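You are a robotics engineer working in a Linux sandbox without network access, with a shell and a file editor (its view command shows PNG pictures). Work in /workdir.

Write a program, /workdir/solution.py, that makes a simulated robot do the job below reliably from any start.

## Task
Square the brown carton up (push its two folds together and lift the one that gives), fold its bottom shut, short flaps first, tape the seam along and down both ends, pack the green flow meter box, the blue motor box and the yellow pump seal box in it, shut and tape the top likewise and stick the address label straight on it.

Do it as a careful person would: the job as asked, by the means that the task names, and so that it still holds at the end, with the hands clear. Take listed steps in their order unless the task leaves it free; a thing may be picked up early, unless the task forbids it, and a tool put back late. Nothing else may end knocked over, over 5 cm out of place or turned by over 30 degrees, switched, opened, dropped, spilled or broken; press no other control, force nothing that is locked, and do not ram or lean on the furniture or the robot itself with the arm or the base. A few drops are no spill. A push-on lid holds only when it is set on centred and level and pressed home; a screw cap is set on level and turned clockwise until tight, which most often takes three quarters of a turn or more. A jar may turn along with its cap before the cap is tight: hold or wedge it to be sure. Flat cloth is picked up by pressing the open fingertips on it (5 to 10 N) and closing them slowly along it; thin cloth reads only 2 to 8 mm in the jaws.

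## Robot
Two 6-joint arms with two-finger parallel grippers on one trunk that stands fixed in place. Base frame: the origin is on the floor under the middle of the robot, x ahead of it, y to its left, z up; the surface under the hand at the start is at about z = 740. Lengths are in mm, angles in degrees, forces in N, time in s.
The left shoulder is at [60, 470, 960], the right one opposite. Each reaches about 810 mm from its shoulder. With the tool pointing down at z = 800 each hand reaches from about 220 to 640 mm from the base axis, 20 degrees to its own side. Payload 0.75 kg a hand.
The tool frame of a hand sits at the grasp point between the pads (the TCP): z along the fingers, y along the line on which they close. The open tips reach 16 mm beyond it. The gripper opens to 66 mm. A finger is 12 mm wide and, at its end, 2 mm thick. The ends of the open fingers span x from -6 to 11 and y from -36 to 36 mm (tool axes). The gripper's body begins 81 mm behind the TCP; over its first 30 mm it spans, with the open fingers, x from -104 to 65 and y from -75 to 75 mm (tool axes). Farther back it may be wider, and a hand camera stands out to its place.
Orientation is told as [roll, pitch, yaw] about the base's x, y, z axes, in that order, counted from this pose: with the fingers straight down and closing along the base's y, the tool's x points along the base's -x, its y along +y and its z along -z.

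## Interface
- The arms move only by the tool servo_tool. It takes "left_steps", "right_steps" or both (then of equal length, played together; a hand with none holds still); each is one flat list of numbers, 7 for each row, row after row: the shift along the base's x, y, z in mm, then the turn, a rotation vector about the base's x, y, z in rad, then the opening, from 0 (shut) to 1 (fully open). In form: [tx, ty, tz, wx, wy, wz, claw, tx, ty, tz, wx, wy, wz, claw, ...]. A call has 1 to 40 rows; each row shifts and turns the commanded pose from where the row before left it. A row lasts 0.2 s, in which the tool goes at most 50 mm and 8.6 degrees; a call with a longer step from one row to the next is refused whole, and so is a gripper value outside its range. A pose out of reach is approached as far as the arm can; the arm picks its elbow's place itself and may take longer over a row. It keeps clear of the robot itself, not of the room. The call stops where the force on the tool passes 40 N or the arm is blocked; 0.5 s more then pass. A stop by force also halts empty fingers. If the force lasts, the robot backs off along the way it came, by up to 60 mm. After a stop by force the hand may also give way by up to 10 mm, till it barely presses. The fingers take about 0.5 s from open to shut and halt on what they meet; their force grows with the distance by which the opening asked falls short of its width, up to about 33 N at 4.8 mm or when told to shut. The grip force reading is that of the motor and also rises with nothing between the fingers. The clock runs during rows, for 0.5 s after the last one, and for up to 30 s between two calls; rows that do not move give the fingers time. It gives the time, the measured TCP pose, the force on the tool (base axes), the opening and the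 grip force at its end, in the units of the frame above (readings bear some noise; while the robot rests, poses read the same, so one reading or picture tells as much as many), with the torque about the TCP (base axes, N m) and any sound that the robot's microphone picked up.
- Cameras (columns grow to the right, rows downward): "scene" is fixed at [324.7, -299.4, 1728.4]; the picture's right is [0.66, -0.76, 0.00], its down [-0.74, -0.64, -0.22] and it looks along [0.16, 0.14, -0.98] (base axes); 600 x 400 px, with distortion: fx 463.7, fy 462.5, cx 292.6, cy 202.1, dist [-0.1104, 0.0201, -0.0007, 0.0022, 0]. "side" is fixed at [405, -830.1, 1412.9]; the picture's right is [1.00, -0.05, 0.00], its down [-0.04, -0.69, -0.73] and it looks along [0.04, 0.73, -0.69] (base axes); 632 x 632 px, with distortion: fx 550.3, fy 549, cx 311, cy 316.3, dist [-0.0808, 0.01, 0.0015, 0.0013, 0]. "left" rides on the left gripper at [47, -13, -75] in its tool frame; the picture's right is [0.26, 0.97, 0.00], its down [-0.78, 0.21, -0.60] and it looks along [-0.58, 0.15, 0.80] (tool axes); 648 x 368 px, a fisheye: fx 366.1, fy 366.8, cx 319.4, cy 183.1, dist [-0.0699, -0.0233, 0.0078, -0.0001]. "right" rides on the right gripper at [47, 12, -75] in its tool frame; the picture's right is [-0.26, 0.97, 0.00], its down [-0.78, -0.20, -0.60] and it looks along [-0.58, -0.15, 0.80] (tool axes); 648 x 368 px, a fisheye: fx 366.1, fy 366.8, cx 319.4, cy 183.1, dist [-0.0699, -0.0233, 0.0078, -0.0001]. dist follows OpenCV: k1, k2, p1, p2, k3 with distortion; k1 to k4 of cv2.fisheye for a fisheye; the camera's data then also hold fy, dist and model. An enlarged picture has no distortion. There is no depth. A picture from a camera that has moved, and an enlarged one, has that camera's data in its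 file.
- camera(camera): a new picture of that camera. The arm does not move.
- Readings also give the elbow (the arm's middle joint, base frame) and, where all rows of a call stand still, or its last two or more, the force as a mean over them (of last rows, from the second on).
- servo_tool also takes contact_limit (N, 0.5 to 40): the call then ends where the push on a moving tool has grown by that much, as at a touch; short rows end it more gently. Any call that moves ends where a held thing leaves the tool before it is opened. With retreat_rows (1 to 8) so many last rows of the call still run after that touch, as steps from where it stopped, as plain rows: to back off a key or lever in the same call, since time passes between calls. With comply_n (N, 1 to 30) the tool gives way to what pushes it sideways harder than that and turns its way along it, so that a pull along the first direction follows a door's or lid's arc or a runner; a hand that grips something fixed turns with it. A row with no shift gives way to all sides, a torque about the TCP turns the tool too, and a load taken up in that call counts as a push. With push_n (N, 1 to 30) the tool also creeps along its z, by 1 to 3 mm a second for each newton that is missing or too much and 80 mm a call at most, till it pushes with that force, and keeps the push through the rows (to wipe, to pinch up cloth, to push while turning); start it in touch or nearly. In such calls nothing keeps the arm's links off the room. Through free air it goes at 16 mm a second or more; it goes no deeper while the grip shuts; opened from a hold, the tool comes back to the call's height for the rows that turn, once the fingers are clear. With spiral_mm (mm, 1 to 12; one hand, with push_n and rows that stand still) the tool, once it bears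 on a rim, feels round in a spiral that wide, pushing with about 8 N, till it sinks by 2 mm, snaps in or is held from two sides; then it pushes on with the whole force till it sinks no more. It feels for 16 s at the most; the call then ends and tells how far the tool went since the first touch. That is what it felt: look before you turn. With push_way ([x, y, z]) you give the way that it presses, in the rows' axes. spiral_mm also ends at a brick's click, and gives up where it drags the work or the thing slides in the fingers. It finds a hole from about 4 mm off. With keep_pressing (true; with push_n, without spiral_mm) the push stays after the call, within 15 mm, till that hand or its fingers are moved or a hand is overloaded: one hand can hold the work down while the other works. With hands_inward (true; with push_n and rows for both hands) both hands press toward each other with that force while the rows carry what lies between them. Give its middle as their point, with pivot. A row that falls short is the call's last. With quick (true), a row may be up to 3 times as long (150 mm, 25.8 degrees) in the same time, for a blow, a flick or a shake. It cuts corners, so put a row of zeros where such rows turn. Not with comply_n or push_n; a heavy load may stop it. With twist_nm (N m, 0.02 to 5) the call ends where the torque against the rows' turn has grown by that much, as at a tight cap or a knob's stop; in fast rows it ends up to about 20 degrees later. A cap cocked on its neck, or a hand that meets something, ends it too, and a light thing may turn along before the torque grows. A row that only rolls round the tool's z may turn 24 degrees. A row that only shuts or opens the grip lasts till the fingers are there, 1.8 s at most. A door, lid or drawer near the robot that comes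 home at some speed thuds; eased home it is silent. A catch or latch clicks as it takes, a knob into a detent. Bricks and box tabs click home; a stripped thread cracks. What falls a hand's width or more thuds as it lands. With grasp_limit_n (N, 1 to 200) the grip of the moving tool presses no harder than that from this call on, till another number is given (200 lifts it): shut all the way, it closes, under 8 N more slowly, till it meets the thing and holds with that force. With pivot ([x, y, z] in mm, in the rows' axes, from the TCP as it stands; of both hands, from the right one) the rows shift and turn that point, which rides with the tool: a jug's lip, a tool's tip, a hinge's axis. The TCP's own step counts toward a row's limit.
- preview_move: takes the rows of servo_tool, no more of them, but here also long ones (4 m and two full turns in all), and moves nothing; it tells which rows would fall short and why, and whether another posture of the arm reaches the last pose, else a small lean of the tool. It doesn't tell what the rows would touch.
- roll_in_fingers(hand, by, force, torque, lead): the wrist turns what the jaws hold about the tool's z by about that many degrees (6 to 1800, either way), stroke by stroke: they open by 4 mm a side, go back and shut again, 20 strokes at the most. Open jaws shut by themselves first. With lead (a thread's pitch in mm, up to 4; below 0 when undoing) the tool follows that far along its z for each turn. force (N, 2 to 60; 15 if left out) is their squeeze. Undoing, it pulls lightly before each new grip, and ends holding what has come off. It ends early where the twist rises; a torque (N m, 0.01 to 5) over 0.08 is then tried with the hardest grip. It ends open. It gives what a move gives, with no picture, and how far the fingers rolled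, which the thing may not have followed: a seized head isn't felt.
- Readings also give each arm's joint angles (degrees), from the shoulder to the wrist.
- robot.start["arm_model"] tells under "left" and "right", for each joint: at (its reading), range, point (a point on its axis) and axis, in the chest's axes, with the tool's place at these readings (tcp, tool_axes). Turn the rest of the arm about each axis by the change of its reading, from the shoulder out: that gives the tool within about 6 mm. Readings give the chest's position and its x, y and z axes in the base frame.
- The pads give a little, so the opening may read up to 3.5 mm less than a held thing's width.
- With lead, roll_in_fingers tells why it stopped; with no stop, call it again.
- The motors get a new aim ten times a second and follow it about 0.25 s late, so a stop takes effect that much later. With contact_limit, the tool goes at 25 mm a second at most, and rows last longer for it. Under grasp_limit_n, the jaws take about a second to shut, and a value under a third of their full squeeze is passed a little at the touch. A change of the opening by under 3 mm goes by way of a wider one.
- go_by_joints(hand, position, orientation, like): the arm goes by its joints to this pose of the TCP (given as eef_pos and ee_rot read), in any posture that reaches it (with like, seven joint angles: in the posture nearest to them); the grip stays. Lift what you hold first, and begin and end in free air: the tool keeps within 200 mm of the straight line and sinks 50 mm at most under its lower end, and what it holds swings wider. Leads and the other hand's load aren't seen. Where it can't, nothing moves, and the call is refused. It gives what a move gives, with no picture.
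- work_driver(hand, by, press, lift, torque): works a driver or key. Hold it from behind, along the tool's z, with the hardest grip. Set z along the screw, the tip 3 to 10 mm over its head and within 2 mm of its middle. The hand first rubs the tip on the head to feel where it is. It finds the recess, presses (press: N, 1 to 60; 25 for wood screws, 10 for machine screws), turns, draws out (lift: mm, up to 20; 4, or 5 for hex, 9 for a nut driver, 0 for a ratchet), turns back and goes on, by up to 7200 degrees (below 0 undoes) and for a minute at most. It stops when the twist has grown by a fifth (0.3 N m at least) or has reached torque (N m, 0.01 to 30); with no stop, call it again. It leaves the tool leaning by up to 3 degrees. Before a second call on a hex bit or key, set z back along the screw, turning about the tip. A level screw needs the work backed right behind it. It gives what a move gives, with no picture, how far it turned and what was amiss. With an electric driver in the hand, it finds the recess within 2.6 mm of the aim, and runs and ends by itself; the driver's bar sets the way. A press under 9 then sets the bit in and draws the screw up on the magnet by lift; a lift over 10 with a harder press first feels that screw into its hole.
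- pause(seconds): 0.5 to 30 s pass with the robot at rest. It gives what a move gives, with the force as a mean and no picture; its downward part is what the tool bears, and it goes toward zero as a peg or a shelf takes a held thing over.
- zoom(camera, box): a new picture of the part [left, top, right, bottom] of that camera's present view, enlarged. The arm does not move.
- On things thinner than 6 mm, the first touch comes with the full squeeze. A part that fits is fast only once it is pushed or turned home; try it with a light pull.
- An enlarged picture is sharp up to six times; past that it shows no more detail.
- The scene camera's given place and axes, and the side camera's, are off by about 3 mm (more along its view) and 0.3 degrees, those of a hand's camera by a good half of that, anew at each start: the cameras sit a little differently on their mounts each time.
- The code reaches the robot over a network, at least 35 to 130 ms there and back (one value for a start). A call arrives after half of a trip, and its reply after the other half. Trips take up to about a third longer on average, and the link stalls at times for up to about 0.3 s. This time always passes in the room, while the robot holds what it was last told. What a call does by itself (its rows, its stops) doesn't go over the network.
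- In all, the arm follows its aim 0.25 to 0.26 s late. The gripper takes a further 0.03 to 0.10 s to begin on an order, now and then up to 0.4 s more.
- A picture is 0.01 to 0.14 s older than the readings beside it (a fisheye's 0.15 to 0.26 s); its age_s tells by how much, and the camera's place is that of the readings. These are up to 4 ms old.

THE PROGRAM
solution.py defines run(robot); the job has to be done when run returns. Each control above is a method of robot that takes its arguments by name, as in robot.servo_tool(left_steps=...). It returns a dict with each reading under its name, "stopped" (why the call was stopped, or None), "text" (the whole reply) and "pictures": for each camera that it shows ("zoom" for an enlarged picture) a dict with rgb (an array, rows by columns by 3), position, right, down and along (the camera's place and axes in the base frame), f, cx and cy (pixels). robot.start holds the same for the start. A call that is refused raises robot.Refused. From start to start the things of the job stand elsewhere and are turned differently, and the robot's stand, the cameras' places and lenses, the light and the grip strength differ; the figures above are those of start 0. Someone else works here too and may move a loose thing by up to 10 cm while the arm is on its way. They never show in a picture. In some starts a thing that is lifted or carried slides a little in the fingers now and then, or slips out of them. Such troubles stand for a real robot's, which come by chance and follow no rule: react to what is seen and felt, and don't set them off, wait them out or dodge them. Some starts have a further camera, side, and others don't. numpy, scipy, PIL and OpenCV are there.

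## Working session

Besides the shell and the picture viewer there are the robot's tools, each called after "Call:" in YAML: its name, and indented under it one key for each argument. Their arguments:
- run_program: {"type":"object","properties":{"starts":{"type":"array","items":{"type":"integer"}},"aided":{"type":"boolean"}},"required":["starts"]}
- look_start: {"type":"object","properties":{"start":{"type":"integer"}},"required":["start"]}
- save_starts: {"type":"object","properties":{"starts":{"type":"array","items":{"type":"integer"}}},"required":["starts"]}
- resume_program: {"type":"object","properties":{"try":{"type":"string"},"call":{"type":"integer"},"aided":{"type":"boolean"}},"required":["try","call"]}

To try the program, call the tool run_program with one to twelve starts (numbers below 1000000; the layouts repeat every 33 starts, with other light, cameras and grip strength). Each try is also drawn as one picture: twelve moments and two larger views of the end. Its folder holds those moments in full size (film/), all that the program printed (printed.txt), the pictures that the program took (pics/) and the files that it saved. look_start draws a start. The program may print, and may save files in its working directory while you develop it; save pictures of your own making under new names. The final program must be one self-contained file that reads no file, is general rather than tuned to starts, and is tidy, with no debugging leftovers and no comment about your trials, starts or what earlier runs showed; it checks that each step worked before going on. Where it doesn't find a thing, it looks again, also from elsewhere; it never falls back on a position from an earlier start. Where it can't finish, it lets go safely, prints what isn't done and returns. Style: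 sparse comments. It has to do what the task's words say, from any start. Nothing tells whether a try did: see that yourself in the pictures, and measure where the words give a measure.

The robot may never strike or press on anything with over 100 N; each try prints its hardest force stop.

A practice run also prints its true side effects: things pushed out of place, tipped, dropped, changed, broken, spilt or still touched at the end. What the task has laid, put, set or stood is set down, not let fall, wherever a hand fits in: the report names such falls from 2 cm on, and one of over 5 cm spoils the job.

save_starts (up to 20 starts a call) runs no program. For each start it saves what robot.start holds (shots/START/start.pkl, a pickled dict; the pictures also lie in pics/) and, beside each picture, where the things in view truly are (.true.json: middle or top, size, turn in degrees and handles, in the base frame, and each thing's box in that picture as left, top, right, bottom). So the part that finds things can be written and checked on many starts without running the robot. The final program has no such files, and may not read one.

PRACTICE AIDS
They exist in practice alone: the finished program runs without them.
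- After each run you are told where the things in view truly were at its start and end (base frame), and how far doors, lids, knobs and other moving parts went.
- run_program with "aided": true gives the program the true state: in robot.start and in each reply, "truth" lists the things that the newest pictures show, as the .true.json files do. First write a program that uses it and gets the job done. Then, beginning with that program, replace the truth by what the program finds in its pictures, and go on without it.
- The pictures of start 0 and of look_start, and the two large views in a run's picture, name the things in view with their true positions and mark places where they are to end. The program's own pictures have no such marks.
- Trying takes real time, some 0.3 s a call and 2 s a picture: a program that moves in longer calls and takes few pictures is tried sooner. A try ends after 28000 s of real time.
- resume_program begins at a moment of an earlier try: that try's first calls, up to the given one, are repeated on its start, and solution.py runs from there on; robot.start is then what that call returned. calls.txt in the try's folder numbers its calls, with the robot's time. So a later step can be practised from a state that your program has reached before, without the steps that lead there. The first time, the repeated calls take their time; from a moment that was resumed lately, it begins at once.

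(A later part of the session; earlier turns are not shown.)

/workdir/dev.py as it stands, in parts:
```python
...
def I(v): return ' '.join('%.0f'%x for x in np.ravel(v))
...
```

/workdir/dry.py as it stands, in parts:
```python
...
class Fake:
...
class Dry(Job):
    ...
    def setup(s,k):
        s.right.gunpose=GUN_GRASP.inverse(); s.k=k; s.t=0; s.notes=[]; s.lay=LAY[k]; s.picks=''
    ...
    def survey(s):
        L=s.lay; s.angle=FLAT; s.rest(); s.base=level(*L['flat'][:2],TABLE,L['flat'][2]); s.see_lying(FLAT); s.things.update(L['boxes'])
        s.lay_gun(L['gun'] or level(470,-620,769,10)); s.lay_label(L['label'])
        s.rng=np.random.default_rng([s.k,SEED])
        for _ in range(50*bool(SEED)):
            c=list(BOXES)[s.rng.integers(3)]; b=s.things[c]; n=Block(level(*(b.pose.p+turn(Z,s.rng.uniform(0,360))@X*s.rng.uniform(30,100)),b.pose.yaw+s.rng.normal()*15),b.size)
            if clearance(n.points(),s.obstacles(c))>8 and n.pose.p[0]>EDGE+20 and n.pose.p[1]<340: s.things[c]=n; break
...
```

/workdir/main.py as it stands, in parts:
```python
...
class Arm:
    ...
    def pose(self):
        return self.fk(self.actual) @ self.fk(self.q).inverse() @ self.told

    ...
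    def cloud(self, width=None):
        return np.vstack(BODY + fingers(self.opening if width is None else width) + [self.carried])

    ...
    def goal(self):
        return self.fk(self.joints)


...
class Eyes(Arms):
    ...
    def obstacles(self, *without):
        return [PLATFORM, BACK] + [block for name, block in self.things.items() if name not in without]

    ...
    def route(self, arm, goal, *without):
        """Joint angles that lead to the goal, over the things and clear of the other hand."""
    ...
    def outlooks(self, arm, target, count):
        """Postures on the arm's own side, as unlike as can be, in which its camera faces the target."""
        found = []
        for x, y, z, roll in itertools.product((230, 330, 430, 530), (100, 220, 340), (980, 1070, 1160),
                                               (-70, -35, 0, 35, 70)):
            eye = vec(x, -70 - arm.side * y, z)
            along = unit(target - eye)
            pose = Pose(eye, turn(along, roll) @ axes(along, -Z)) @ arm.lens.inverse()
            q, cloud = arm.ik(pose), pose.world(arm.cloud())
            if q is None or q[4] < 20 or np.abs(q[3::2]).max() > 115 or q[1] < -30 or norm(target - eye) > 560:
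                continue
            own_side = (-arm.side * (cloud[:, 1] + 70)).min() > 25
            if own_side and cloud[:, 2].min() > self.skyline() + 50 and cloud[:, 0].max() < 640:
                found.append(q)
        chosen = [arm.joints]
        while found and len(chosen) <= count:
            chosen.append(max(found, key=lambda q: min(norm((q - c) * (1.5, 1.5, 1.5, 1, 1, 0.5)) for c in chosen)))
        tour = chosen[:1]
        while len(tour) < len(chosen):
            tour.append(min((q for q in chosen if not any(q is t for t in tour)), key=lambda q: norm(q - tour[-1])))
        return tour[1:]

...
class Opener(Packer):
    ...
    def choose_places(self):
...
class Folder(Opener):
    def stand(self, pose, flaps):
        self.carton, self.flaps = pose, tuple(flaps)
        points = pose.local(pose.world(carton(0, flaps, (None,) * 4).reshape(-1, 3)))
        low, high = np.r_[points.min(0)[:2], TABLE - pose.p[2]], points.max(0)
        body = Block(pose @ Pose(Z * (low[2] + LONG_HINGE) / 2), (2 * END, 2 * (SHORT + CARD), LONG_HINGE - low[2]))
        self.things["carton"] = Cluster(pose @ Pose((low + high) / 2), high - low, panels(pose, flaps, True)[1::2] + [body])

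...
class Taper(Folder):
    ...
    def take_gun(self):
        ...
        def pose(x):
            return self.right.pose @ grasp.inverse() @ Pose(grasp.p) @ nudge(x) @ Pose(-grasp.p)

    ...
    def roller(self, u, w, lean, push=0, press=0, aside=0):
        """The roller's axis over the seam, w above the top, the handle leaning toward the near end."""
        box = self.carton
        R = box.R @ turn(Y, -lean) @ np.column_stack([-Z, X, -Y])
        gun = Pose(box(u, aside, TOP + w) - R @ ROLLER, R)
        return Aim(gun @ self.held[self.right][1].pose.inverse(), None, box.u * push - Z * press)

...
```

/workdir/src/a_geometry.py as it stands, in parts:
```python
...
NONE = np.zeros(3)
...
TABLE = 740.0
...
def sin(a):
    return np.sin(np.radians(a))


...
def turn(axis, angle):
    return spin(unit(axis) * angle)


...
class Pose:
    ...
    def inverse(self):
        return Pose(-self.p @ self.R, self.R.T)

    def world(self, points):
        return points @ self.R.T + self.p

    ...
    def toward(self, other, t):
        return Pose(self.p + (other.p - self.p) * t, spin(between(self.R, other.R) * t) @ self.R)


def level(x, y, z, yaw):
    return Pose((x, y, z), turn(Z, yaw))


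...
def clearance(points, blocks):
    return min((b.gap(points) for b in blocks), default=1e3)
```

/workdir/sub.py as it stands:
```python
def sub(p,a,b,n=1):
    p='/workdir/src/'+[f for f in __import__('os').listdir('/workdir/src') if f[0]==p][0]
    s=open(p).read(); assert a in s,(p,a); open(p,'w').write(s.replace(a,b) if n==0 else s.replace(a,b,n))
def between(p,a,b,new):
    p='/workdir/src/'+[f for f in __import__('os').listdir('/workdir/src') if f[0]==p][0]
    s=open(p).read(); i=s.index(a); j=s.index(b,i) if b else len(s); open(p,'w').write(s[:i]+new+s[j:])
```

Call:
run_program:
  starts: [0,3,5,6,9,11,19,25]
  aided: true

```text
start 0: the program ran to its end; ended at 317 s after 225 calls; force stops 0; side effects: none; picture: runs/092_start0/film.png
truly, at the start (base frame, mm): brown carton middle [444.0, -203.0, 742.0], turned -72.0 degrees; green flow meter box middle [384.0, -13.0, 759.0], turned 19.0 degrees; brown carton inside top [402.0, -216.0, 823.0], turned -72.0 degrees; blue motor box middle [574.0, -26.0, 760.0], turned -4.0 degrees; yellow pump seal box middle [324.0, 103.0, 754.0], turned 104.0 degrees; address label middle [533.0, 118.0, 815.0], turned -97.0 degrees; label feeder middle [566.0, 113.0, 777.0], turned -97.0 degrees; brown carton left bottom flap middle [353.0, -205.0, 748.0], turned to 0.0 degrees (shut 90.0, open 0.0); brown carton front bottom flap middle [357.0, -230.0, 742.0], turned to 0.0 degrees (shut 90.0, open 0.0); brown carton left wall middle [437.0, -179.0, 748.0], turned to 2.0 degrees (shut 90.0, open 0.0); brown carton left top flap middle [520.0, -152.0, 748.0], turned to 0.0 degrees (shut 90.0, open 0.0); brown carton back bottom flap middle [406.0, -383.0, 751.0], turned to 0.0 degrees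 (shut 90.0, open 0.0); brown carton front top flap middle [531.0, -175.0, 742.0], turned to 0.0 degrees (shut 90.0, open 0.0); brown carton back wall middle [493.0, -355.0, 751.0], turned to 178.0 degrees (shut 90.0, open 0.0); brown carton right bottom flap middle [417.0, -405.0, 745.0], turned to -0.0 degrees (shut 90.0, open 0.0); brown carton right wall middle [500.0, -379.0, 745.0], turned to 2.0 degrees (shut 90.0, open 0.0)
truly, at the end (base frame, mm): brown carton middle [446.0, -58.0, 871.0], turned 149.0 degrees; green flow meter box middle [429.0, 169.0, 759.0], turned 60.0 degrees; brown carton inside top [404.0, -128.0, 916.0], turned 149.0 degrees; blue motor box middle [312.0, 99.0, 760.0], turned -25.0 degrees; yellow pump seal box middle [324.0, 277.0, 754.0], turned 71.0 degrees; address label middle [533.0, 118.0, 815.0], turned -97.0 degrees; red tape gun middle [638.0, -556.0, 790.0], turned 125.0 degrees; torn diaphragm middle [370.0, 860.0, 748.0], turned -90.0 degrees; brown carton back bottom flap middle [359.0, -197.0, 963.0], turned to 0.0 degrees (shut 90.0, open 0.0); brown carton back wall middle [359.0, -197.0, 871.0], turned to 91.4 degrees (shut 90.0, open 0.0)
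truly, parts that move: brown carton left bottom flap turns from 90 (shut) to 0 (open) degrees: 0 at the start, 0 to 0 on the way, 0 at the end; brown carton front bottom flap turns from 90 (shut) to 0 (open) degrees: 0 at the start, 0 to 1.6 on the way, 1.2 at the end; brown carton left wall turns from 90 (shut) to 0 (open) degrees: 2 at the start, 2 to 135 on the way, 88.6 at the end; brown carton left top flap turns from 90 (shut) to 0 (open) degrees: 0 at the start, 0 to 0.2 on the way, 0.2 at the end; brown carton back bottom flap turns from 90 (shut) to 0 (open) degrees: 0 at the start, -3.1 to 0 on the way, 0 at the end; brown carton front top flap turns from 90 (shut) to 0 (open) degrees: 0 at the start, 0 to 0.7 on the way, 0.7 at the end; brown carton back wall turns from 90 (shut) to 0 (open) degrees: 178 at the start, 45 to 178 on the way, 91.4 at the end; brown carton right bottom flap turns from 90 (shut) to 0 (open) degrees: -0 at the start, -0 to -0 on the way, -0 at the end

start 3: the program ran to its end; ended at 352 s after 234 calls; force stops 0; side effects: none; picture: runs/092_start3/film.png
truly, at the start (base frame, mm): brown carton middle [455.0, -151.0, 742.0], turned -90.0 degrees; green flow meter box middle [321.0, 191.0, 759.0], turned 165.0 degrees; brown carton inside top [410.0, -151.0, 823.0], turned -90.0 degrees; blue motor box middle [414.0, 177.0, 760.0], turned 81.0 degrees; yellow pump seal box middle [555.0, 5.0, 754.0], turned -178.0 degrees; address label middle [518.0, 160.0, 815.0], turned -90.0 degrees; brown carton back wall middle [455.0, -311.0, 751.0], turned to 178.0 degrees (shut 90.0, open 0.0); brown carton back top flap middle [546.0, -311.0, 751.0], turned to 0.0 degrees (shut 90.0, open 0.0); brown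 carton back bottom flap middle [363.0, -311.0, 751.0], turned to 0.0 degrees (shut 90.0, open 0.0); brown carton right bottom flap middle [367.0, -336.0, 745.0], turned to -0.0 degrees (shut 90.0, open 0.0); brown carton left wall middle [455.0, -126.0, 748.0], turned to 2.0 degrees (shut 90.0, open 0.0); brown carton front top flap middle [546.0, -151.0, 742.0], turned to 0.0 degrees (shut 90.0, open 0.0); brown carton front bottom flap middle [363.0, -151.0, 742.0], turned to 0.0 degrees (shut 90.0, open 0.0); brown carton left top flap middle [542.0, -126.0, 748.0], turned to 0.0 degrees (shut 90.0, open 0.0); brown carton left bottom flap middle [367.0, -126.0, 748.0], turned to 0.0 degrees (shut 90.0, open 0.0); label feeder middle [551.0, 160.0, 777.0], turned -90.0 degrees
truly, at the end (base frame, mm): brown carton middle [447.0, -53.0, 871.0], turned 150.0 degrees; green flow meter box middle [321.0, 191.0, 759.0], turned 165.0 degrees; brown carton inside top [406.0, -124.0, 916.0], turned 150.0 degrees; blue motor box middle [414.0, 177.0, 760.0], turned 81.0 degrees; yellow pump seal box middle [458.0, 278.0, 754.0], turned 62.0 degrees; address label middle [518.0, 160.0, 815.0], turned -90.0 degrees; red tape gun middle [465.0, -470.0, 789.0], turned 1.0 degrees; brown carton back bottom flap middle [362.0, -194.0, 963.0], turned to -0.1 degrees (shut 90.0, open 0.0); brown carton back wall middle [362.0, -193.0, 871.0], turned to 91.4 degrees (shut 90.0, open 0.0)
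truly, parts that move: brown carton back wall turns from 90 (shut) to 0 (open) degrees: 178 at the start, 45 to 178 on the way, 91.4 at the end; brown carton back top flap turns from 90 (shut) to 0 (open) degrees: 0 at the start, 0 to 0 on the way, 0 at the end; brown carton back bottom flap turns from 90 (shut) to 0 (open) degrees: 0 at the start, -3.2 to 0 on the way, -0.1 at the end; brown carton right bottom flap turns from 90 (shut) to 0 (open) degrees: -0 at the start, -0 to -0 on the way, 0 at the end; brown carton left wall turns from 90 (shut) to 0 (open) degrees: 2 at the start, 2 to 135 on the way, 88.6 at the end; brown carton front top flap turns from 90 (shut) to 0 (open) degrees: 0 at the start, 0 to 0.5 on the way, 0.5 at the end; brown carton front bottom flap turns from 90 (shut) to 0 (open) degrees: 0 at the start, 0 to 1.1 on the way, 1 at the end; brown carton left top flap turns from 90 (shut) to 0 (open) degrees: 0 at the start, 0 to 0 on the way, 0 at the end

start 5: the program ran to its end; ended at 269 s after 180 calls; force stops 0; side effects: none; picture: runs/092_start5/film.png
truly, at the start (base frame, mm): brown carton middle [380.0, -180.0, 742.0], turned -90.0 degrees; green flow meter box middle [337.0, 102.0, 759.0], turned -162.0 degrees; brown carton inside top [335.0, -180.0, 823.0], turned -90.0 degrees; blue motor box middle [365.0, 189.0, 760.0], turned -115.0 degrees; yellow pump seal box middle [535.0, -29.0, 754.0], turned -147.0 degrees; address label middle [468.0, 110.0, 815.0], turned -90.0 degrees; brown carton back wall middle [380.0, -340.0, 751.0], turned to 178.0 degrees (shut 90.0, open 0.0); brown carton back top flap middle [471.0, -340.0, 751.0], turned to 0.0 degrees (shut 90.0, open 0.0); brown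 carton back bottom flap middle [289.0, -340.0, 751.0], turned to 0.0 degrees (shut 90.0, open 0.0); label feeder middle [501.0, 110.0, 777.0], turned -90.0 degrees; brown carton left wall middle [380.0, -155.0, 748.0], turned to 2.0 degrees (shut 90.0, open 0.0); brown carton front top flap middle [471.0, -180.0, 742.0], turned to 0.0 degrees (shut 90.0, open 0.0); brown carton left top flap middle [467.0, -155.0, 748.0], turned to 0.0 degrees (shut 90.0, open 0.0); brown carton front bottom flap middle [289.0, -180.0, 742.0], turned to 0.0 degrees (shut 90.0, open 0.0); brown carton left bottom flap middle [293.0, -155.0, 748.0], turned to 0.0 degrees (shut 90.0, open 0.0); red tape gun middle [399.0, -616.0, 769.0], turned 10.0 degrees
truly, at the end (base frame, mm): brown carton middle [448.0, -56.0, 871.0], turned 149.0 degrees; green flow meter box middle [337.0, 102.0, 759.0], turned -162.0 degrees; brown carton inside top [406.0, -126.0, 916.0], turned 149.0 degrees; blue motor box middle [365.0, 189.0, 760.0], turned -115.0 degrees; yellow pump seal box middle [439.0, 263.0, 754.0], turned 63.0 degrees; address label middle [468.0, 110.0, 815.0], turned -90.0 degrees; brown carton back bottom flap middle [361.0, -194.0, 963.0], turned to 0.5 degrees (shut 90.0, open 0.0); brown carton back wall middle [361.0, -195.0, 871.0], turned to 91.6 degrees (shut 90.0, open 0.0)
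truly, parts that move: brown carton back wall turns from 90 (shut) to 0 (open) degrees: 178 at the start, 45 to 178 on the way, 91.6 at the end; brown carton back top flap turns from 90 (shut) to 0 (open) degrees: 0 at the start, -0.5 to 0 on the way, -0.5 at the end; brown carton back bottom flap turns from 90 (shut) to 0 (open) degrees: 0 at the start, -2.5 to 0.5 on the way, 0.5 at the end; brown carton left wall turns from 90 (shut) to 0 (open) degrees: 2 at the start, 2 to 135 on the way, 88.4 at the end; brown carton front top flap turns from 90 (shut) to 0 (open) degrees: 0 at the start, 0 to 0.1 on the way, 0.1 at the end; brown carton left top flap turns from 90 (shut) to 0 (open) degrees: 0 at the start, 0 to 0 on the way, 0 at the end; brown carton front bottom flap turns from 90 (shut) to 0 (open) degrees: 0 at the start, 0 to 1.3 on the way, 1.2 at the end; brown carton left bottom flap turns from 90 (shut) to 0 (open) degrees: 0 at the start, 0 to 0.2 on the way, 0.2 at the end

start 6: the program ran to its end; ended at 275 s after 192 calls; force stops 0; side effects: none; picture: runs/092_start6/film.png
truly, at the start (base frame, mm): brown carton middle [480.0, -130.0, 742.0], turned -90.0 degrees; green flow meter box middle [340.0, 173.0, 759.0], turned 74.0 degrees; brown carton inside top [435.0, -130.0, 823.0], turned -90.0 degrees; blue motor box middle [580.0, 19.0, 760.0], turned 104.0 degrees; yellow pump seal box middle [415.0, 55.0, 754.0], turned 104.0 degrees; address label middle [568.0, 160.0, 815.0], turned -90.0 degrees; brown carton back bottom flap middle [389.0, -290.0, 751.0], turned to 0.0 degrees (shut 90.0, open 0.0); brown carton right bottom flap middle [393.0, -315.0, 745.0], turned to -0.0 degrees (shut 90.0, open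 0.0); brown carton front bottom flap middle [389.0, -130.0, 742.0], turned to 0.0 degrees (shut 90.0, open 0.0); brown carton left bottom flap middle [393.0, -105.0, 748.0], turned to 0.0 degrees (shut 90.0, open 0.0); brown carton back wall middle [480.0, -290.0, 751.0], turned to 178.0 degrees (shut 90.0, open 0.0); brown carton right wall middle [480.0, -315.0, 745.0], turned to 2.0 degrees (shut 90.0, open 0.0); brown carton left wall middle [480.0, -105.0, 748.0], turned to 2.0 degrees (shut 90.0, open 0.0); brown carton back top flap middle [571.0, -290.0, 751.0], turned to 0.0 degrees (shut 90.0, open 0.0); label feeder middle [601.0, 160.0, 777.0], turned -90.0 degrees; brown carton right top flap middle [568.0, -315.0, 745.0], turned to -0.0 degrees (shut 90.0, open 0.0)
truly, at the end (base frame, mm): brown carton middle [441.0, -48.0, 871.0], turned 151.0 degrees; green flow meter box middle [340.0, 173.0, 759.0], turned 74.0 degrees; brown carton inside top [402.0, -120.0, 916.0], turned 151.0 degrees; blue motor box middle [491.0, 64.0, 760.0], turned 141.0 degrees; yellow pump seal box middle [456.0, 155.0, 754.0], turned -122.0 degrees; address label middle [568.0, 160.0, 815.0], turned -90.0 degrees; red tape gun middle [506.0, -553.0, 767.0], turned 94.0 degrees; brown carton back bottom flap middle [359.0, -190.0, 963.0], turned to 0.3 degrees (shut 90.0, open 0.0); brown carton back wall middle [359.0, -190.0, 871.0], turned to 91.5 degrees (shut 90.0, open 0.0)
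truly, parts that move: brown carton back bottom flap turns from 90 (shut) to 0 (open) degrees: 0 at the start, -3 to 0.3 on the way, 0.3 at the end; brown carton right bottom flap turns from 90 (shut) to 0 (open) degrees: -0 at the start, -0 to -0 on the way, 0 at the end; brown carton front bottom flap turns from 90 (shut) to 0 (open) degrees: 0 at the start, 0 to 1.7 on the way, 1.2 at the end; brown carton left bottom flap turns from 90 (shut) to 0 (open) degrees: 0 at the start, 0 to 0 on the way, 0 at the end; brown carton back wall turns from 90 (shut) to 0 (open) degrees: 178 at the start, 45 to 178 on the way, 91.5 at the end; brown carton right wall turns from 90 (shut) to 0 (open) degrees: 2 at the start, 2 to 135 on the way, 88.5 at the end; brown carton left wall turns from 90 (shut) to 0 (open) degrees: 2 at the start, 2 to 135 on the way, 88.5 at the end; brown carton back top flap turns from 90 (shut) to 0 (open) degrees: 0 at the start, 0 to 0 on the way, -0 at the end

start 9: the program ran to its end; ended at 369 s after 252 calls; force stops 0; side effects: none; picture: runs/092_start9/film.png
truly, at the start (base frame, mm): brown carton middle [480.0, -195.0, 742.0], turned -57.0 degrees; green flow meter box middle [349.0, 56.0, 759.0], turned -45.0 degrees; brown carton inside top [443.0, -219.0, 823.0], turned -57.0 degrees; blue motor box middle [308.0, -64.0, 760.0], turned 152.0 degrees; yellow pump seal box middle [331.0, 191.0, 754.0], turned 12.0 degrees; address label middle [537.0, 99.0, 815.0], turned -66.0 degrees; brown carton left bottom flap middle [393.0, -222.0, 748.0], turned to 0.0 degrees (shut 90.0, open 0.0); brown carton front bottom flap middle [404.0, -245.0, 742.0], turned to 0.0 degrees (shut 90.0, open 0.0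); brown carton left wall middle [466.0, -174.0, 748.0], turned to 2.0 degrees (shut 90.0, open 0.0); brown carton left top flap middle [540.0, -126.0, 748.0], turned to 0.0 degrees (shut 90.0, open 0.0); brown carton back bottom flap middle [491.0, -379.0, 751.0], turned to 0.0 degrees (shut 90.0, open 0.0); brown carton front top flap middle [557.0, -145.0, 742.0], turned to 0.0 degrees (shut 90.0, open 0.0); brown carton back wall middle [567.0, -329.0, 751.0], turned to 178.0 degrees (shut 90.0, open 0.0); brown carton right bottom flap middle [508.0, -398.0, 745.0], turned to -0.0 degrees (shut 90.0, open 0.0); label feeder middle [567.0, 113.0, 777.0], turned -66.0 degrees; brown carton back top flap middle [644.0, -279.0, 751.0], turned to 0.0 degrees (shut 90.0, open 0.0)
truly, at the end (base frame, mm): brown carton middle [421.0, -54.0, 871.0], turned 150.0 degrees; green flow meter box middle [416.0, 134.0, 759.0], turned 59.0 degrees; brown carton inside top [380.0, -124.0, 916.0], turned 150.0 degrees; blue motor box middle [471.0, 227.0, 760.0], turned -121.0 degrees; yellow pump seal box middle [331.0, 191.0, 754.0], turned 12.0 degrees; address label middle [537.0, 99.0, 815.0], turned -66.0 degrees; red tape gun middle [543.0, -421.0, 817.0], turned 3.0 degrees; torn diaphragm middle [370.0, 860.0, 748.0], turned -90.0 degrees; brown carton back bottom flap middle [336.0, -193.0, 963.0], turned to 0.1 degrees (shut 90.0, open 0.0); brown carton back wall middle [336.0, -194.0, 871.0], turned to 91.2 degrees (shut 90.0, open 0.0)
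truly, parts that move: brown carton left bottom flap turns from 90 (shut) to 0 (open) degrees: 0 at the start, 0 to 0 on the way, 0 at the end; brown carton front bottom flap turns from 90 (shut) to 0 (open) degrees: 0 at the start, 0 to 1 on the way, 1 at the end; brown carton left wall turns from 90 (shut) to 0 (open) degrees: 2 at the start, 2 to 135 on the way, 88.8 at the end; brown carton left top flap turns from 90 (shut) to 0 (open) degrees: 0 at the start, 0 to 0 on the way, 0 at the end; brown carton back bottom flap turns from 90 (shut) to 0 (open) degrees: 0 at the start, -2.9 to 0.1 on the way, 0.1 at the end; brown carton front top flap turns from 90 (shut) to 0 (open) degrees: 0 at the start, 0 to 0.7 on the way, 0.7 at the end; brown carton back wall turns from 90 (shut) to 0 (open) degrees: 178 at the start, 45 to 178 on the way, 91.2 at the end; brown carton right bottom flap turns from 90 (shut) to 0 (open) degrees: -0 at the start, -0 to -0 on the way, 0 at the end

start 11: the program ran to its end; ended at 326 s after 204 calls; force stops 0; side effects: none; picture: runs/092_start11/film.png
truly, at the start (base frame, mm): brown carton middle [390.0, -139.0, 742.0], turned -92.0 degrees; green flow meter box middle [351.0, 129.0, 759.0], turned -3.0 degrees; brown carton inside top [346.0, -138.0, 823.0], turned -92.0 degrees; blue motor box middle [428.0, 18.0, 760.0], turned 27.0 degrees; yellow pump seal box middle [437.0, 229.0, 754.0], turned 64.0 degrees; address label middle [561.0, 178.0, 815.0], turned -115.0 degrees; brown carton left bottom flap middle [304.0, -112.0, 748.0], turned to 0.0 degrees (shut 90.0, open 0.0); brown carton front bottom flap middle [299.0, -137.0, 742.0], turned to 0.0 degrees (shut 90.0, open 0.0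); brown carton left wall middle [391.0, -114.0, 748.0], turned to 2.0 degrees (shut 90.0, open 0.0); brown carton back bottom flap middle [295.0, -296.0, 751.0], turned to 0.0 degrees (shut 90.0, open 0.0); brown carton back wall middle [386.0, -299.0, 751.0], turned to 178.0 degrees (shut 90.0, open 0.0); brown carton left top flap middle [478.0, -116.0, 748.0], turned to 0.0 degrees (shut 90.0, open 0.0); brown carton front top flap middle [482.0, -142.0, 742.0], turned to 0.0 degrees (shut 90.0, open 0.0); label feeder middle [591.0, 165.0, 777.0], turned -115.0 degrees; brown carton back top flap middle [477.0, -301.0, 751.0], turned to 0.0 degrees (shut 90.0, open 0.0)
truly, at the end (base frame, mm): brown carton middle [297.0, 96.0, 871.0], turned -170.0 degrees; green flow meter box middle [326.0, 154.0, 759.0], turned -134.0 degrees; brown carton inside top [312.0, 16.0, 916.0], turned -170.0 degrees; blue motor box middle [488.0, 63.0, 760.0], turned 50.0 degrees; yellow pump seal box middle [437.0, 229.0, 754.0], turned 64.0 degrees; address label middle [561.0, 178.0, 815.0], turned -115.0 degrees; torn diaphragm middle [370.0, 910.0, 748.0], turned -90.0 degrees
truly, parts that move: brown carton left bottom flap turns from 90 (shut) to 0 (open) degrees: 0 at the start, 0 to 1.2 on the way, 1.2 at the end; brown carton front bottom flap turns from 90 (shut) to 0 (open) degrees: 0 at the start, 0 to 1.9 on the way, 1.2 at the end; brown carton left wall turns from 90 (shut) to 0 (open) degrees: 2 at the start, 2 to 135 on the way, 92.4 at the end; brown carton back bottom flap turns from 90 (shut) to 0 (open) degrees: 0 at the start, -2.5 to 0 on the way, -0 at the end; brown carton back wall turns from 90 (shut) to 0 (open) degrees: 178 at the start, 45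 to 178 on the way, 87.6 at the end; brown carton left top flap turns from 90 (shut) to 0 (open) degrees: 0 at the start, 0 to 0 on the way, 0 at the end; brown carton front top flap turns from 90 (shut) to 0 (open) degrees: 0 at the start, 0 to 0 on the way, 0 at the end; brown carton back top flap turns from 90 (shut) to 0 (open) degrees: 0 at the start, -0.2 to 0.1 on the way, -0.2 at the end

start 19: the program ran to its end; ended at 383 s after 247 calls; force stops 0; side effects: none; picture: runs/092_start19/film.png
truly, at the start (base frame, mm): brown carton middle [383.0, -273.0, 742.0], turned -79.0 degrees; green flow meter box middle [441.0, 19.0, 759.0], turned 75.0 degrees; brown carton inside top [339.0, -281.0, 823.0], turned -79.0 degrees; blue motor box middle [298.0, -30.0, 760.0], turned -116.0 degrees; yellow pump seal box middle [539.0, -86.0, 754.0], turned 55.0 degrees; address label middle [538.0, 47.0, 815.0], turned -88.0 degrees; brown carton back wall middle [414.0, -430.0, 751.0], turned to 178.0 degrees (shut 90.0, open 0.0); brown carton back top flap middle [503.0, -413.0, 751.0], turned to 0.0 degrees (shut 90.0, open 0.0); brown carton front top flap middle [473.0, -256.0, 742.0], turned to 0.0 degrees (shut 90.0, open 0.0); brown carton back bottom flap middle [324.0, -447.0, 751.0], turned to 0.0 degrees (shut 90.0, open 0.0); brown carton left top flap middle [464.0, -232.0, 748.0], turned to 0.0 degrees (shut 90.0, open 0.0); brown carton left wall middle [378.0, -248.0, 748.0], turned to 2.0 degrees (shut 90.0, open 0.0); brown carton front bottom flap middle [294.0, -290.0, 742.0], turned to 0.0 degrees (shut 90.0, open 0.0); brown carton left bottom flap middle [293.0, -265.0, 748.0], turned to 0.0 degrees (shut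 90.0, open 0.0); label feeder middle [571.0, 48.0, 777.0], turned -88.0 degrees; red tape gun middle [464.0, -634.0, 769.0], turned 4.0 degrees
truly, at the end (base frame, mm): brown carton middle [426.0, -60.0, 871.0], turned 149.0 degrees; green flow meter box middle [314.0, 150.0, 759.0], turned 48.0 degrees; brown carton inside top [383.0, -130.0, 916.0], turned 149.0 degrees; blue motor box middle [440.0, 150.0, 760.0], turned -31.0 degrees; yellow pump seal box middle [547.0, 202.0, 754.0], turned -126.0 degrees; address label middle [538.0, 48.0, 815.0], turned -88.0 degrees; torn diaphragm middle [370.0, 810.0, 748.0], turned -90.0 degrees; brown carton back bottom flap middle [337.0, -197.0, 963.0], turned to 0.1 degrees (shut 90.0, open 0.0); red tape gun middle [637.0, -491.0, 789.0], turned 90.0 degrees; brown carton back wall middle [337.0, -198.0, 871.0], turned to 91.6 degrees (shut 90.0, open 0.0)
truly, parts that move: brown carton back wall turns from 90 (shut) to 0 (open) degrees: 178 at the start, 45 to 178 on the way, 91.6 at the end; brown carton back top flap turns from 90 (shut) to 0 (open) degrees: 0 at the start, -7.4 to 0 on the way, -1 at the end; brown carton front top flap turns from 90 (shut) to 0 (open) degrees: 0 at the start, 0 to 1.2 on the way, 1.2 at the end; brown carton back bottom flap turns from 90 (shut) to 0 (open) degrees: 0 at the start, -3 to 0.1 on the way, 0.1 at the end; brown carton left top flap turns from 90 (shut) to 0 (open) degrees: 0 at the start, 0 to 12.1 on the way, 0.9 at the end; brown carton left wall turns from 90 (shut) to 0 (open) degrees: 2 at the start, 2 to 135 on the way, 88.4 at the end; brown carton front bottom flap turns from 90 (shut) to 0 (open) degrees: 0 at the start, 0 to 1.7 on the way, 1.2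 at the end; brown carton left bottom flap turns from 90 (shut) to 0 (open) degrees: 0 at the start, 0 to 0 on the way, 0 at the end

start 25: the program ran to its end; ended at 477 s after 283 calls; force stops 0; side effects: none; picture: runs/092_start25/film.png
truly, at the start (base frame, mm): brown carton middle [376.0, -157.0, 742.0], turned -77.0 degrees; green flow meter box middle [379.0, 141.0, 759.0], turned -65.0 degrees; brown carton inside top [333.0, -167.0, 823.0], turned -77.0 degrees; blue motor box middle [563.0, 34.0, 760.0], turned -119.0 degrees; yellow pump seal box middle [354.0, 21.0, 754.0], turned 100.0 degrees; address label middle [533.0, 171.0, 815.0], turned -74.0 degrees; brown carton left bottom flap middle [285.0, -152.0, 748.0], turned to 0.0 degrees (shut 90.0, open 0.0); brown carton left wall middle [371.0, -133.0, 748.0], turned to 2.0 degrees (shut 90.0, open 0.0); brown carton front bottom flap middle [287.0, -178.0, 742.0], turned to 0.0 degrees (shut 90.0, open 0.0); label feeder middle [565.0, 180.0, 777.0], turned -74.0 degrees; brown carton left top flap middle [456.0, -113.0, 748.0], turned to 0.0 degrees (shut 90.0, open 0.0); brown carton front top flap middle [465.0, -137.0, 742.0], turned to 0.0 degrees (shut 90.0, open 0.0); brown carton back bottom flap middle [323.0, -334.0, 751.0], turned to 0.0 degrees (shut 90.0, open 0.0); brown carton back wall middle [412.0, -313.0, 751.0], turned to 178.0 degrees (shut 90.0, open 0.0); brown carton back top flap middle [501.0, -292.0, 751.0], turned to 0.0 degrees (shut 90.0, open 0.0)
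truly, at the end (base frame, mm): brown carton middle [353.0, 9.0, 871.0], turned 171.0 degrees; green flow meter box middle [333.0, 151.0, 759.0], turned 45.0 degrees; brown carton inside top [341.0, -71.0, 916.0], turned 171.0 degrees; blue motor box middle [563.0, 34.0, 760.0], turned -119.0 degrees; yellow pump seal box middle [424.0, 258.0, 754.0], turned 63.0 degrees; address label middle [533.0, 171.0, 815.0], turned -74.0 degrees
truly, parts that move: brown carton left bottom flap turns from 90 (shut) to 0 (open) degrees: 0 at the start, 0 to 1 on the way, 1 at the end; brown carton left wall turns from 90 (shut) to 0 (open) degrees: 2 at the start, 2 to 135 on the way, 85.5 at the end; brown carton front bottom flap turns from 90 (shut) to 0 (open) degrees: 0 at the start, 0 to 1.7 on the way, 1.1 at the end; brown carton left top flap turns from 90 (shut) to 0 (open) degrees: 0 at the start, 0 to 0.3 on the way, 0.3 at the end; brown carton front top flap turns from 90 (shut) to 0 (open) degrees: 0 at the start, 0 to 1 on the way, 1 at the end; brown carton back bottom flap turns from 90 (shut) to 0 (open) degrees: 0 at the start, -3.5 to 0.6 on the way, 0.6 at the end; brown carton back wall turns from 90 (shut) to 0 (open) degrees: 178 at the start, 45 to 178 on the way, 94.5 at the end; brown carton back top flap turns from 90 (shut) to 0 (open) degrees: 0 at the start, 0 to 0.1 on the way, 0.1 at the end
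```

```bash
cd /workdir; cp main.py solution.py; for d in runs/092_*; do echo "== $d"; grep -E '^DROP|TROUBLE|^  gun (find|lead)|STOP' $d/log.txt | sed -E 's/ [a-z]{2}=-?[0-9]+//g' | cut -c1-150 | uniq | tail -9; done; cat > t71.py <<'E'
from dev import *
ims=[cv2.resize(cv2.imread(sorted(glob.glob(d+'/film/*'))[-1]),(400,267)) for d in sorted(glob.glob(f'/workdir/runs/{sys.argv[1]}_*'))]
for d,im in zip(sorted(glob.glob(f'/workdir/runs/{sys.argv[1]}_*')),ims): cv2.putText(im,d.split('start')[1],(5,255),0,.7,(0,255,255),2)
ims+=[ims[0]*0]*(-len(ims)%4)
cv2.imwrite('v/s.png',np.vstack([np.hstack(ims[i:i+4]) for i in range(0,len(ims),4)]))
E
./py t71.py 092
```

```text
== runs/092_start0
  gun find_gun 482 -624 37 0 | 476 -626 769 37 0
  gun find_gun 642 -550 126 60 | 638 -556 790 125 90
TROUBLE Trouble('the right hand does not reach the tape gun') return_gun:2054 tip_gun:1873 slide_gun:1859 lead_gun:1848
TROUBLE ValueError('min() iterable argument is empty') return_gun:2052 find_gun:1829 search:895 outlooks:884
DROP 0.41 at 588 -442 1018 -> 638 -556 790 y125 t90 h 691 -633 775 => min() iterable argument is empty 20s 638 -556 790 y125 t90 h 691 -633 775
== runs/092_start11
  gun find_gun 470 -556 -7 0 | 465 -555 769 -8 0
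TROUBLE ValueError('min() iterable argument is empty') return_gun:2052 find_gun:1829 search:895 outlooks:884
DROP 0.50 at 588 -261 1180 -> None => min() iterable argument is empty 58s None
== runs/092_start19
  gun find_gun 473 -629 5 0 | 464 -634 769 4 0
  gun find_gun 644 -483 91 60 | 637 -491 789 90 90
TROUBLE Trouble('the right hand does not reach the tape gun') return_gun:2054 tip_gun:1873 slide_gun:1859 lead_gun:1848
TROUBLE ValueError('min() iterable argument is empty') return_gun:2052 find_gun:1829 search:895 outlooks:884
DROP 0.51 at 595 -343 1104 -> 637 -491 789 y90 t90 h 638 -585 772 => min() iterable argument is empty 34s 637 -491 789 y90 t90 h 638 -585 772
== runs/092_start25
  gun lead_gun 448 -530 -3 0 | 438 -533 769 -4 0
  gun find_gun 447 -532 -3 0 | 438 -533 769 -4 0
DROP 0.48 at 579 -258 1165 -> 484 -530 769 y2 t0 h 391 -551 769 => ok 15s 438 -533 769 y-4 t0 h 343 -544 769
  gun find_gun 447 -532 -3 0 | 438 -533 769 -4 0
  gun find_gun 721 -306 68 60 | None
TROUBLE Trouble('the right hand does not reach the tape gun') return_gun:2054 tip_gun:1873 slide_gun:1859 lead_gun:1848
  gun find_gun 721 -306 68 60 | None
TROUBLE Trouble('the right hand does not reach the tape gun') return_gun:2054 tip_gun:1873 slide_gun:1859 lead_gun:1848
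DROP 0.76 at 560 -164 1288 -> None => the right hand does not reach the tape gun 108s None
== runs/092_start3
  gun find_gun 485 -526 3 0 | 485 -521 769 3 0
  gun lead_gun 446 -566 9 0 | 446 -564 769 9 0
  gun find_gun 445 -569 10 0 | 446 -564 769 9 0
DROP 0.10 at 513 -540 937 -> 485 -521 769 y3 t0 h 393 -542 769 => ok 15s 446 -564 769 y9 t0 h 357 -596 769
  gun find_gun 445 -569 10 0 | 446 -564 769 9 0
  gun find_gun 610 -377 114 60 | 607 -374 789 113 90
  gun lead_gun 455 -470 -0 60 | 465 -470 789 1 90
TROUBLE ValueError('min() iterable argument is empty') return_gun:2052 find_gun:1829 search:895 outlooks:884
DROP 0.48 at 598 -331 1140 -> 607 -374 789 y113 t90 h 644 -460 772 => min() iterable argument is empty 56s 465 -470 789 y1 t90 h 372 -471 772
== runs/092_start5
  gun find_gun 399 -615 11 0 | 399 -616 769 10 0
  gun find_gun 653 -414 104 0 | None
TROUBLE Trouble('the right hand does not reach the tape gun') return_gun:2056 slide_gun:1859 lead_gun:1848
  gun find_gun 653 -414 104 0 | None
TROUBLE Trouble('the right hand does not reach the tape gun') return_gun:2056 slide_gun:1859 lead_gun:1848
DROP 0.69 at 572 -304 1120 -> None => the right hand does not reach the tape gun 0s None
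== runs/092_start6
  gun find_gun 496 -571 9 0 | 499 -566 769 10 0
TROUBLE ValueError('min() iterable argument is empty') return_gun:2052 find_gun:1829 search:895 outlooks:884
DROP 0.44 at 569 -427 1126 -> 506 -553 767 y94 t176 h 496 -647 761 => min() iterable argument is empty 0s 506 -553 767 y94 t176 h 496 -647 761
== runs/092_start9
  gun find_gun 533 -632 3 0 | 527 -634 769 2 0
  gun lead_gun 495 -631 -13 0 | 488 -630 769 -12 0
  gun find_gun 494 -628 -11 0 | 488 -630 769 -12 0
DROP 0.04 at 486 -611 966 -> 527 -634 769 y2 t0 h 434 -656 769 => ok 16s 488 -630 769 y-12 t0 h 393 -628 769
  gun find_gun 494 -629 -11 0 | 488 -630 769 -12 0
  gun find_gun 584 -328 -15 80 | None
  gun lead_gun 564 -406 -15 80 | 538 -420 811 4 90
TROUBLE ValueError('min() iterable argument is empty') return_gun:2052 find_gun:1829 search:895 outlooks:884
DROP 0.61 at 549 -407 1108 -> None => min() iterable argument is empty 42s 543 -421 817 y3 t90 h 466 -426 873
```

View /workdir/v/s.png

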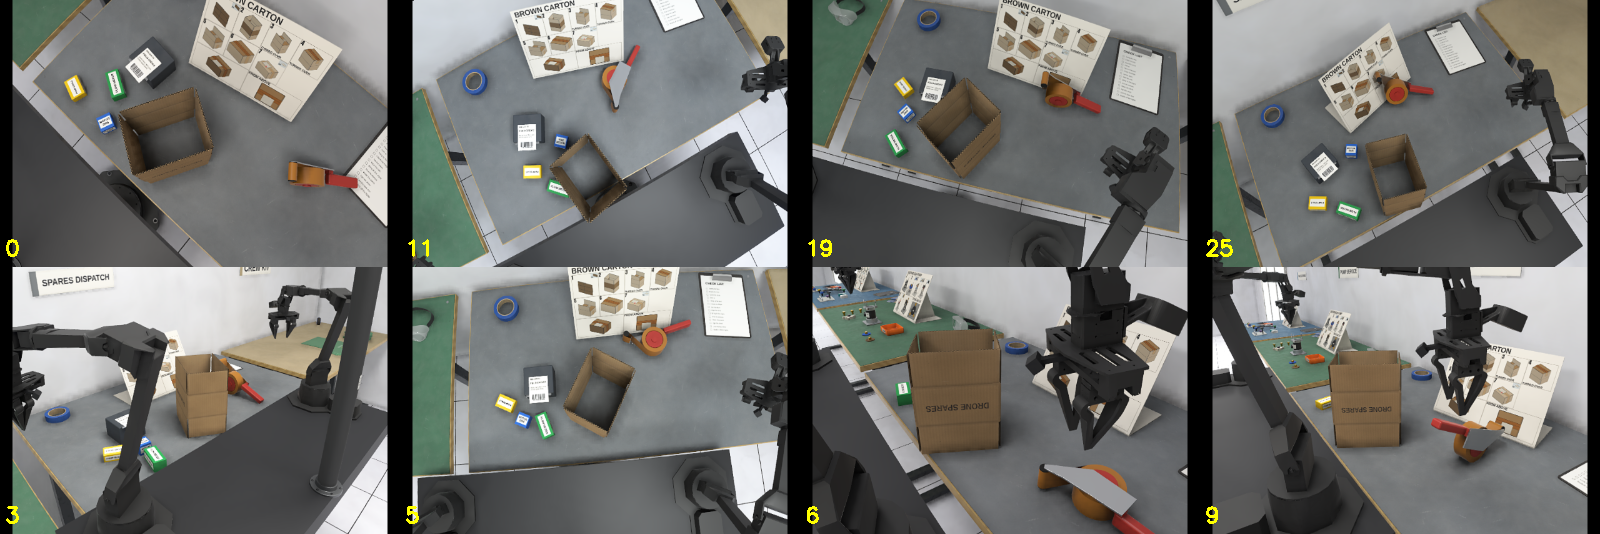

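```bash
cd /workdir
cat > e6.py <<'E'
from sub import *
sub('e','while found and len(chosen) <= count:','while len(chosen) <= min(count, len(found)):')
E
./py e6.py; ./mk; cat src/a_geometry.py | sed -n 60,159p; cat > t72.py <<'E'
from dry import *
for k in (0,5,9,19,20,25):
    s=Dry(Fake(k)); s.setup(k); s.survey(); s.choose_places(); s.stand(s.work+Z*(LONG_HINGE+FLAP),(52,86,52,86)); a=s.right
    s.take_gun(); G=s.held[a][1].pose; start=a.goal@G
    print(k,I([*start.p,start.yaw]),'q',I(a.joints))
    stage=level(460,-470,TABLE+29+60,SEAM-90)
    P=[start.toward(stage,t) for t in (.25,.5,.75,1)]+[stage@Pose(NONE,turn(Y,x))+Z*150*sin(x) for x in (30,60,90)]
    for p in P+[s.roller(END+WHEEL+35,30,13).pose@G]:
        t=p@G.inverse(); q=a.ik(t); 
        if k in(0,19) or q is None: print('   ',I(t.p),q is not None and I(q),'%.0f'%clearance(t.world(a.cloud()),s.obstacles()+[TABLE_TOP]))
    if k==0:
        for q in s.route(a,a.ik(t)): print(' route',I(q),I(a.fk(q).p))
E
./py t72.py
```

```text
    return spin(unit(axis) * angle)


def between(R0, R1):
    return np.degrees(cv2.Rodrigues(R1 @ R0.T)[0].ravel())


def axes(z, y):
    z = unit(z)
    y = unit(y - z * (y @ z))
    return np.column_stack([np.cross(y, z), y, z])


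def down(head, tilt=0, roll=0):
    """The tool's axes with the fingers down, leaning by tilt so that they point toward the heading."""
    return turn(Z, head) @ turn(Y, -tilt) @ turn(Z, roll) @ np.diag([-1.0, 1, -1])


class Pose:
    def __init__(self, p, R=np.eye(3)):
        self.p, self.R = np.array(p, float), R
        self.u, self.v, self.w = R.T

    def __call__(self, u, v=0, w=0):
        return self.p + self.R @ (u, v, w)

    def __matmul__(self, other):
        return Pose(self(*other.p), self.R @ other.R)

    def __add__(self, shift):
        return Pose(self.p + shift, self.R)

    def __sub__(self, shift):
        return Pose(self.p - shift, self.R)

    @property
    def yaw(self):
        return heading(self.u)

    def inverse(self):
        return Pose(-self.p @ self.R, self.R.T)

    def world(self, points):
        return points @ self.R.T + self.p

    def local(self, points):
        return (points - self.p) @ self.R

    def toward(self, other, t):
        return Pose(self.p + (other.p - self.p) * t, spin(between(self.R, other.R) * t) @ self.R)


def level(x, y, z, yaw):
    return Pose((x, y, z), turn(Z, yaw))


def nudge(x):
    return Pose(x[:3], spin(x[3:6]))


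def cuboid(size, middle=NONE):
    face = vec([-1, -1, 1], [1, -1, 1], [1, 1, 1], [-1, 1, 1])
    return np.array([np.roll(face * (1, 1, s), k, 1) for k in range(3) for s in (1, -1)]) * size / 2 + middle


def frustum(low, high, n):
    """Points through the solid between two rectangles, each given as (x0, x1, y0, y1, z)."""
    return np.array([(x, y, r[4]) for r in np.linspace(low, high, n[2])
                     for x in np.linspace(r[0], r[1], n[0]) for y in np.linspace(r[2], r[3], n[1])])


class Block:
    def __init__(self, pose, size):
        self.pose, self.size = pose, np.array(size, float)

    def gap(self, points):
        d = np.abs(self.pose.local(points)) - self.size / 2
        return float((np.linalg.norm(np.maximum(d, 0), axis=-1) + np.minimum(d.max(-1), 0)).min())

    def points(self):
        a, b, c = self.size / 2
        n = np.clip(self.size // 25 + 2, 2, 12).astype(int)
        return self.pose.world(frustum((-a, a, -b, b, -c), (-a, a, -b, b, c), n))


class Cluster(Block):
    """Blocks that lie within a bounding one."""

    def __init__(self, pose, size, parts):
        super().__init__(pose, size)
        self.parts = parts

    def gap(self, points):
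        gap = super().gap(points)
        return gap if gap > 25 else clearance(points, self.parts)


def clearance(points, blocks):
    return min((b.gap(points) for b in blocks), default=1e3)

0 480 -625 856 38 q -45 27 108 60 57 57
    435 -603 847 -29 11 140 127 25 30 60
    429 -534 839 8 13 140 -103 37 -37 68
    442 -472 832 23 29 111 -54 68 -43 27
    465 -427 824 20 48 75 -30 99 -33 56
    464 -429 920 13 23 88 -15 84 -43 62
    457 -440 991 0 6 97 8 73 -62 71
    448 -457 1019 -16 -2 108 41 68 -91 85
    530 -189 1140 27 13 67 13 61 -40 29
 route 27 13 67 13 61 -40 530 -189 1140
5 399 -616 856 10 q -51 8 142 87 40 44
9 493 -636 856 -13 q -30 12 135 135 17 32
19 464 -634 856 4 q -41 13 133 95 32 50
    420 -590 847 -13 8 146 -150 23 -19 72
    426 -527 839 14 17 132 -79 47 -43 68
    443 -471 832 22 32 106 -48 73 -42 30
    465 -427 824 20 48 75 -30 99 -33 58
    464 -429 920 13 23 88 -15 84 -43 62
    457 -440 991 0 6 97 8 73 -62 71
    448 -457 1019 -16 -2 108 41 68 -91 85
    515 -189 1140 28 10 71 13 60 -39 29
20 528 -487 856 3 q -9 12 135 146 16 25
25 442 -535 856 -2 q -21 2 150 142 23 23
```

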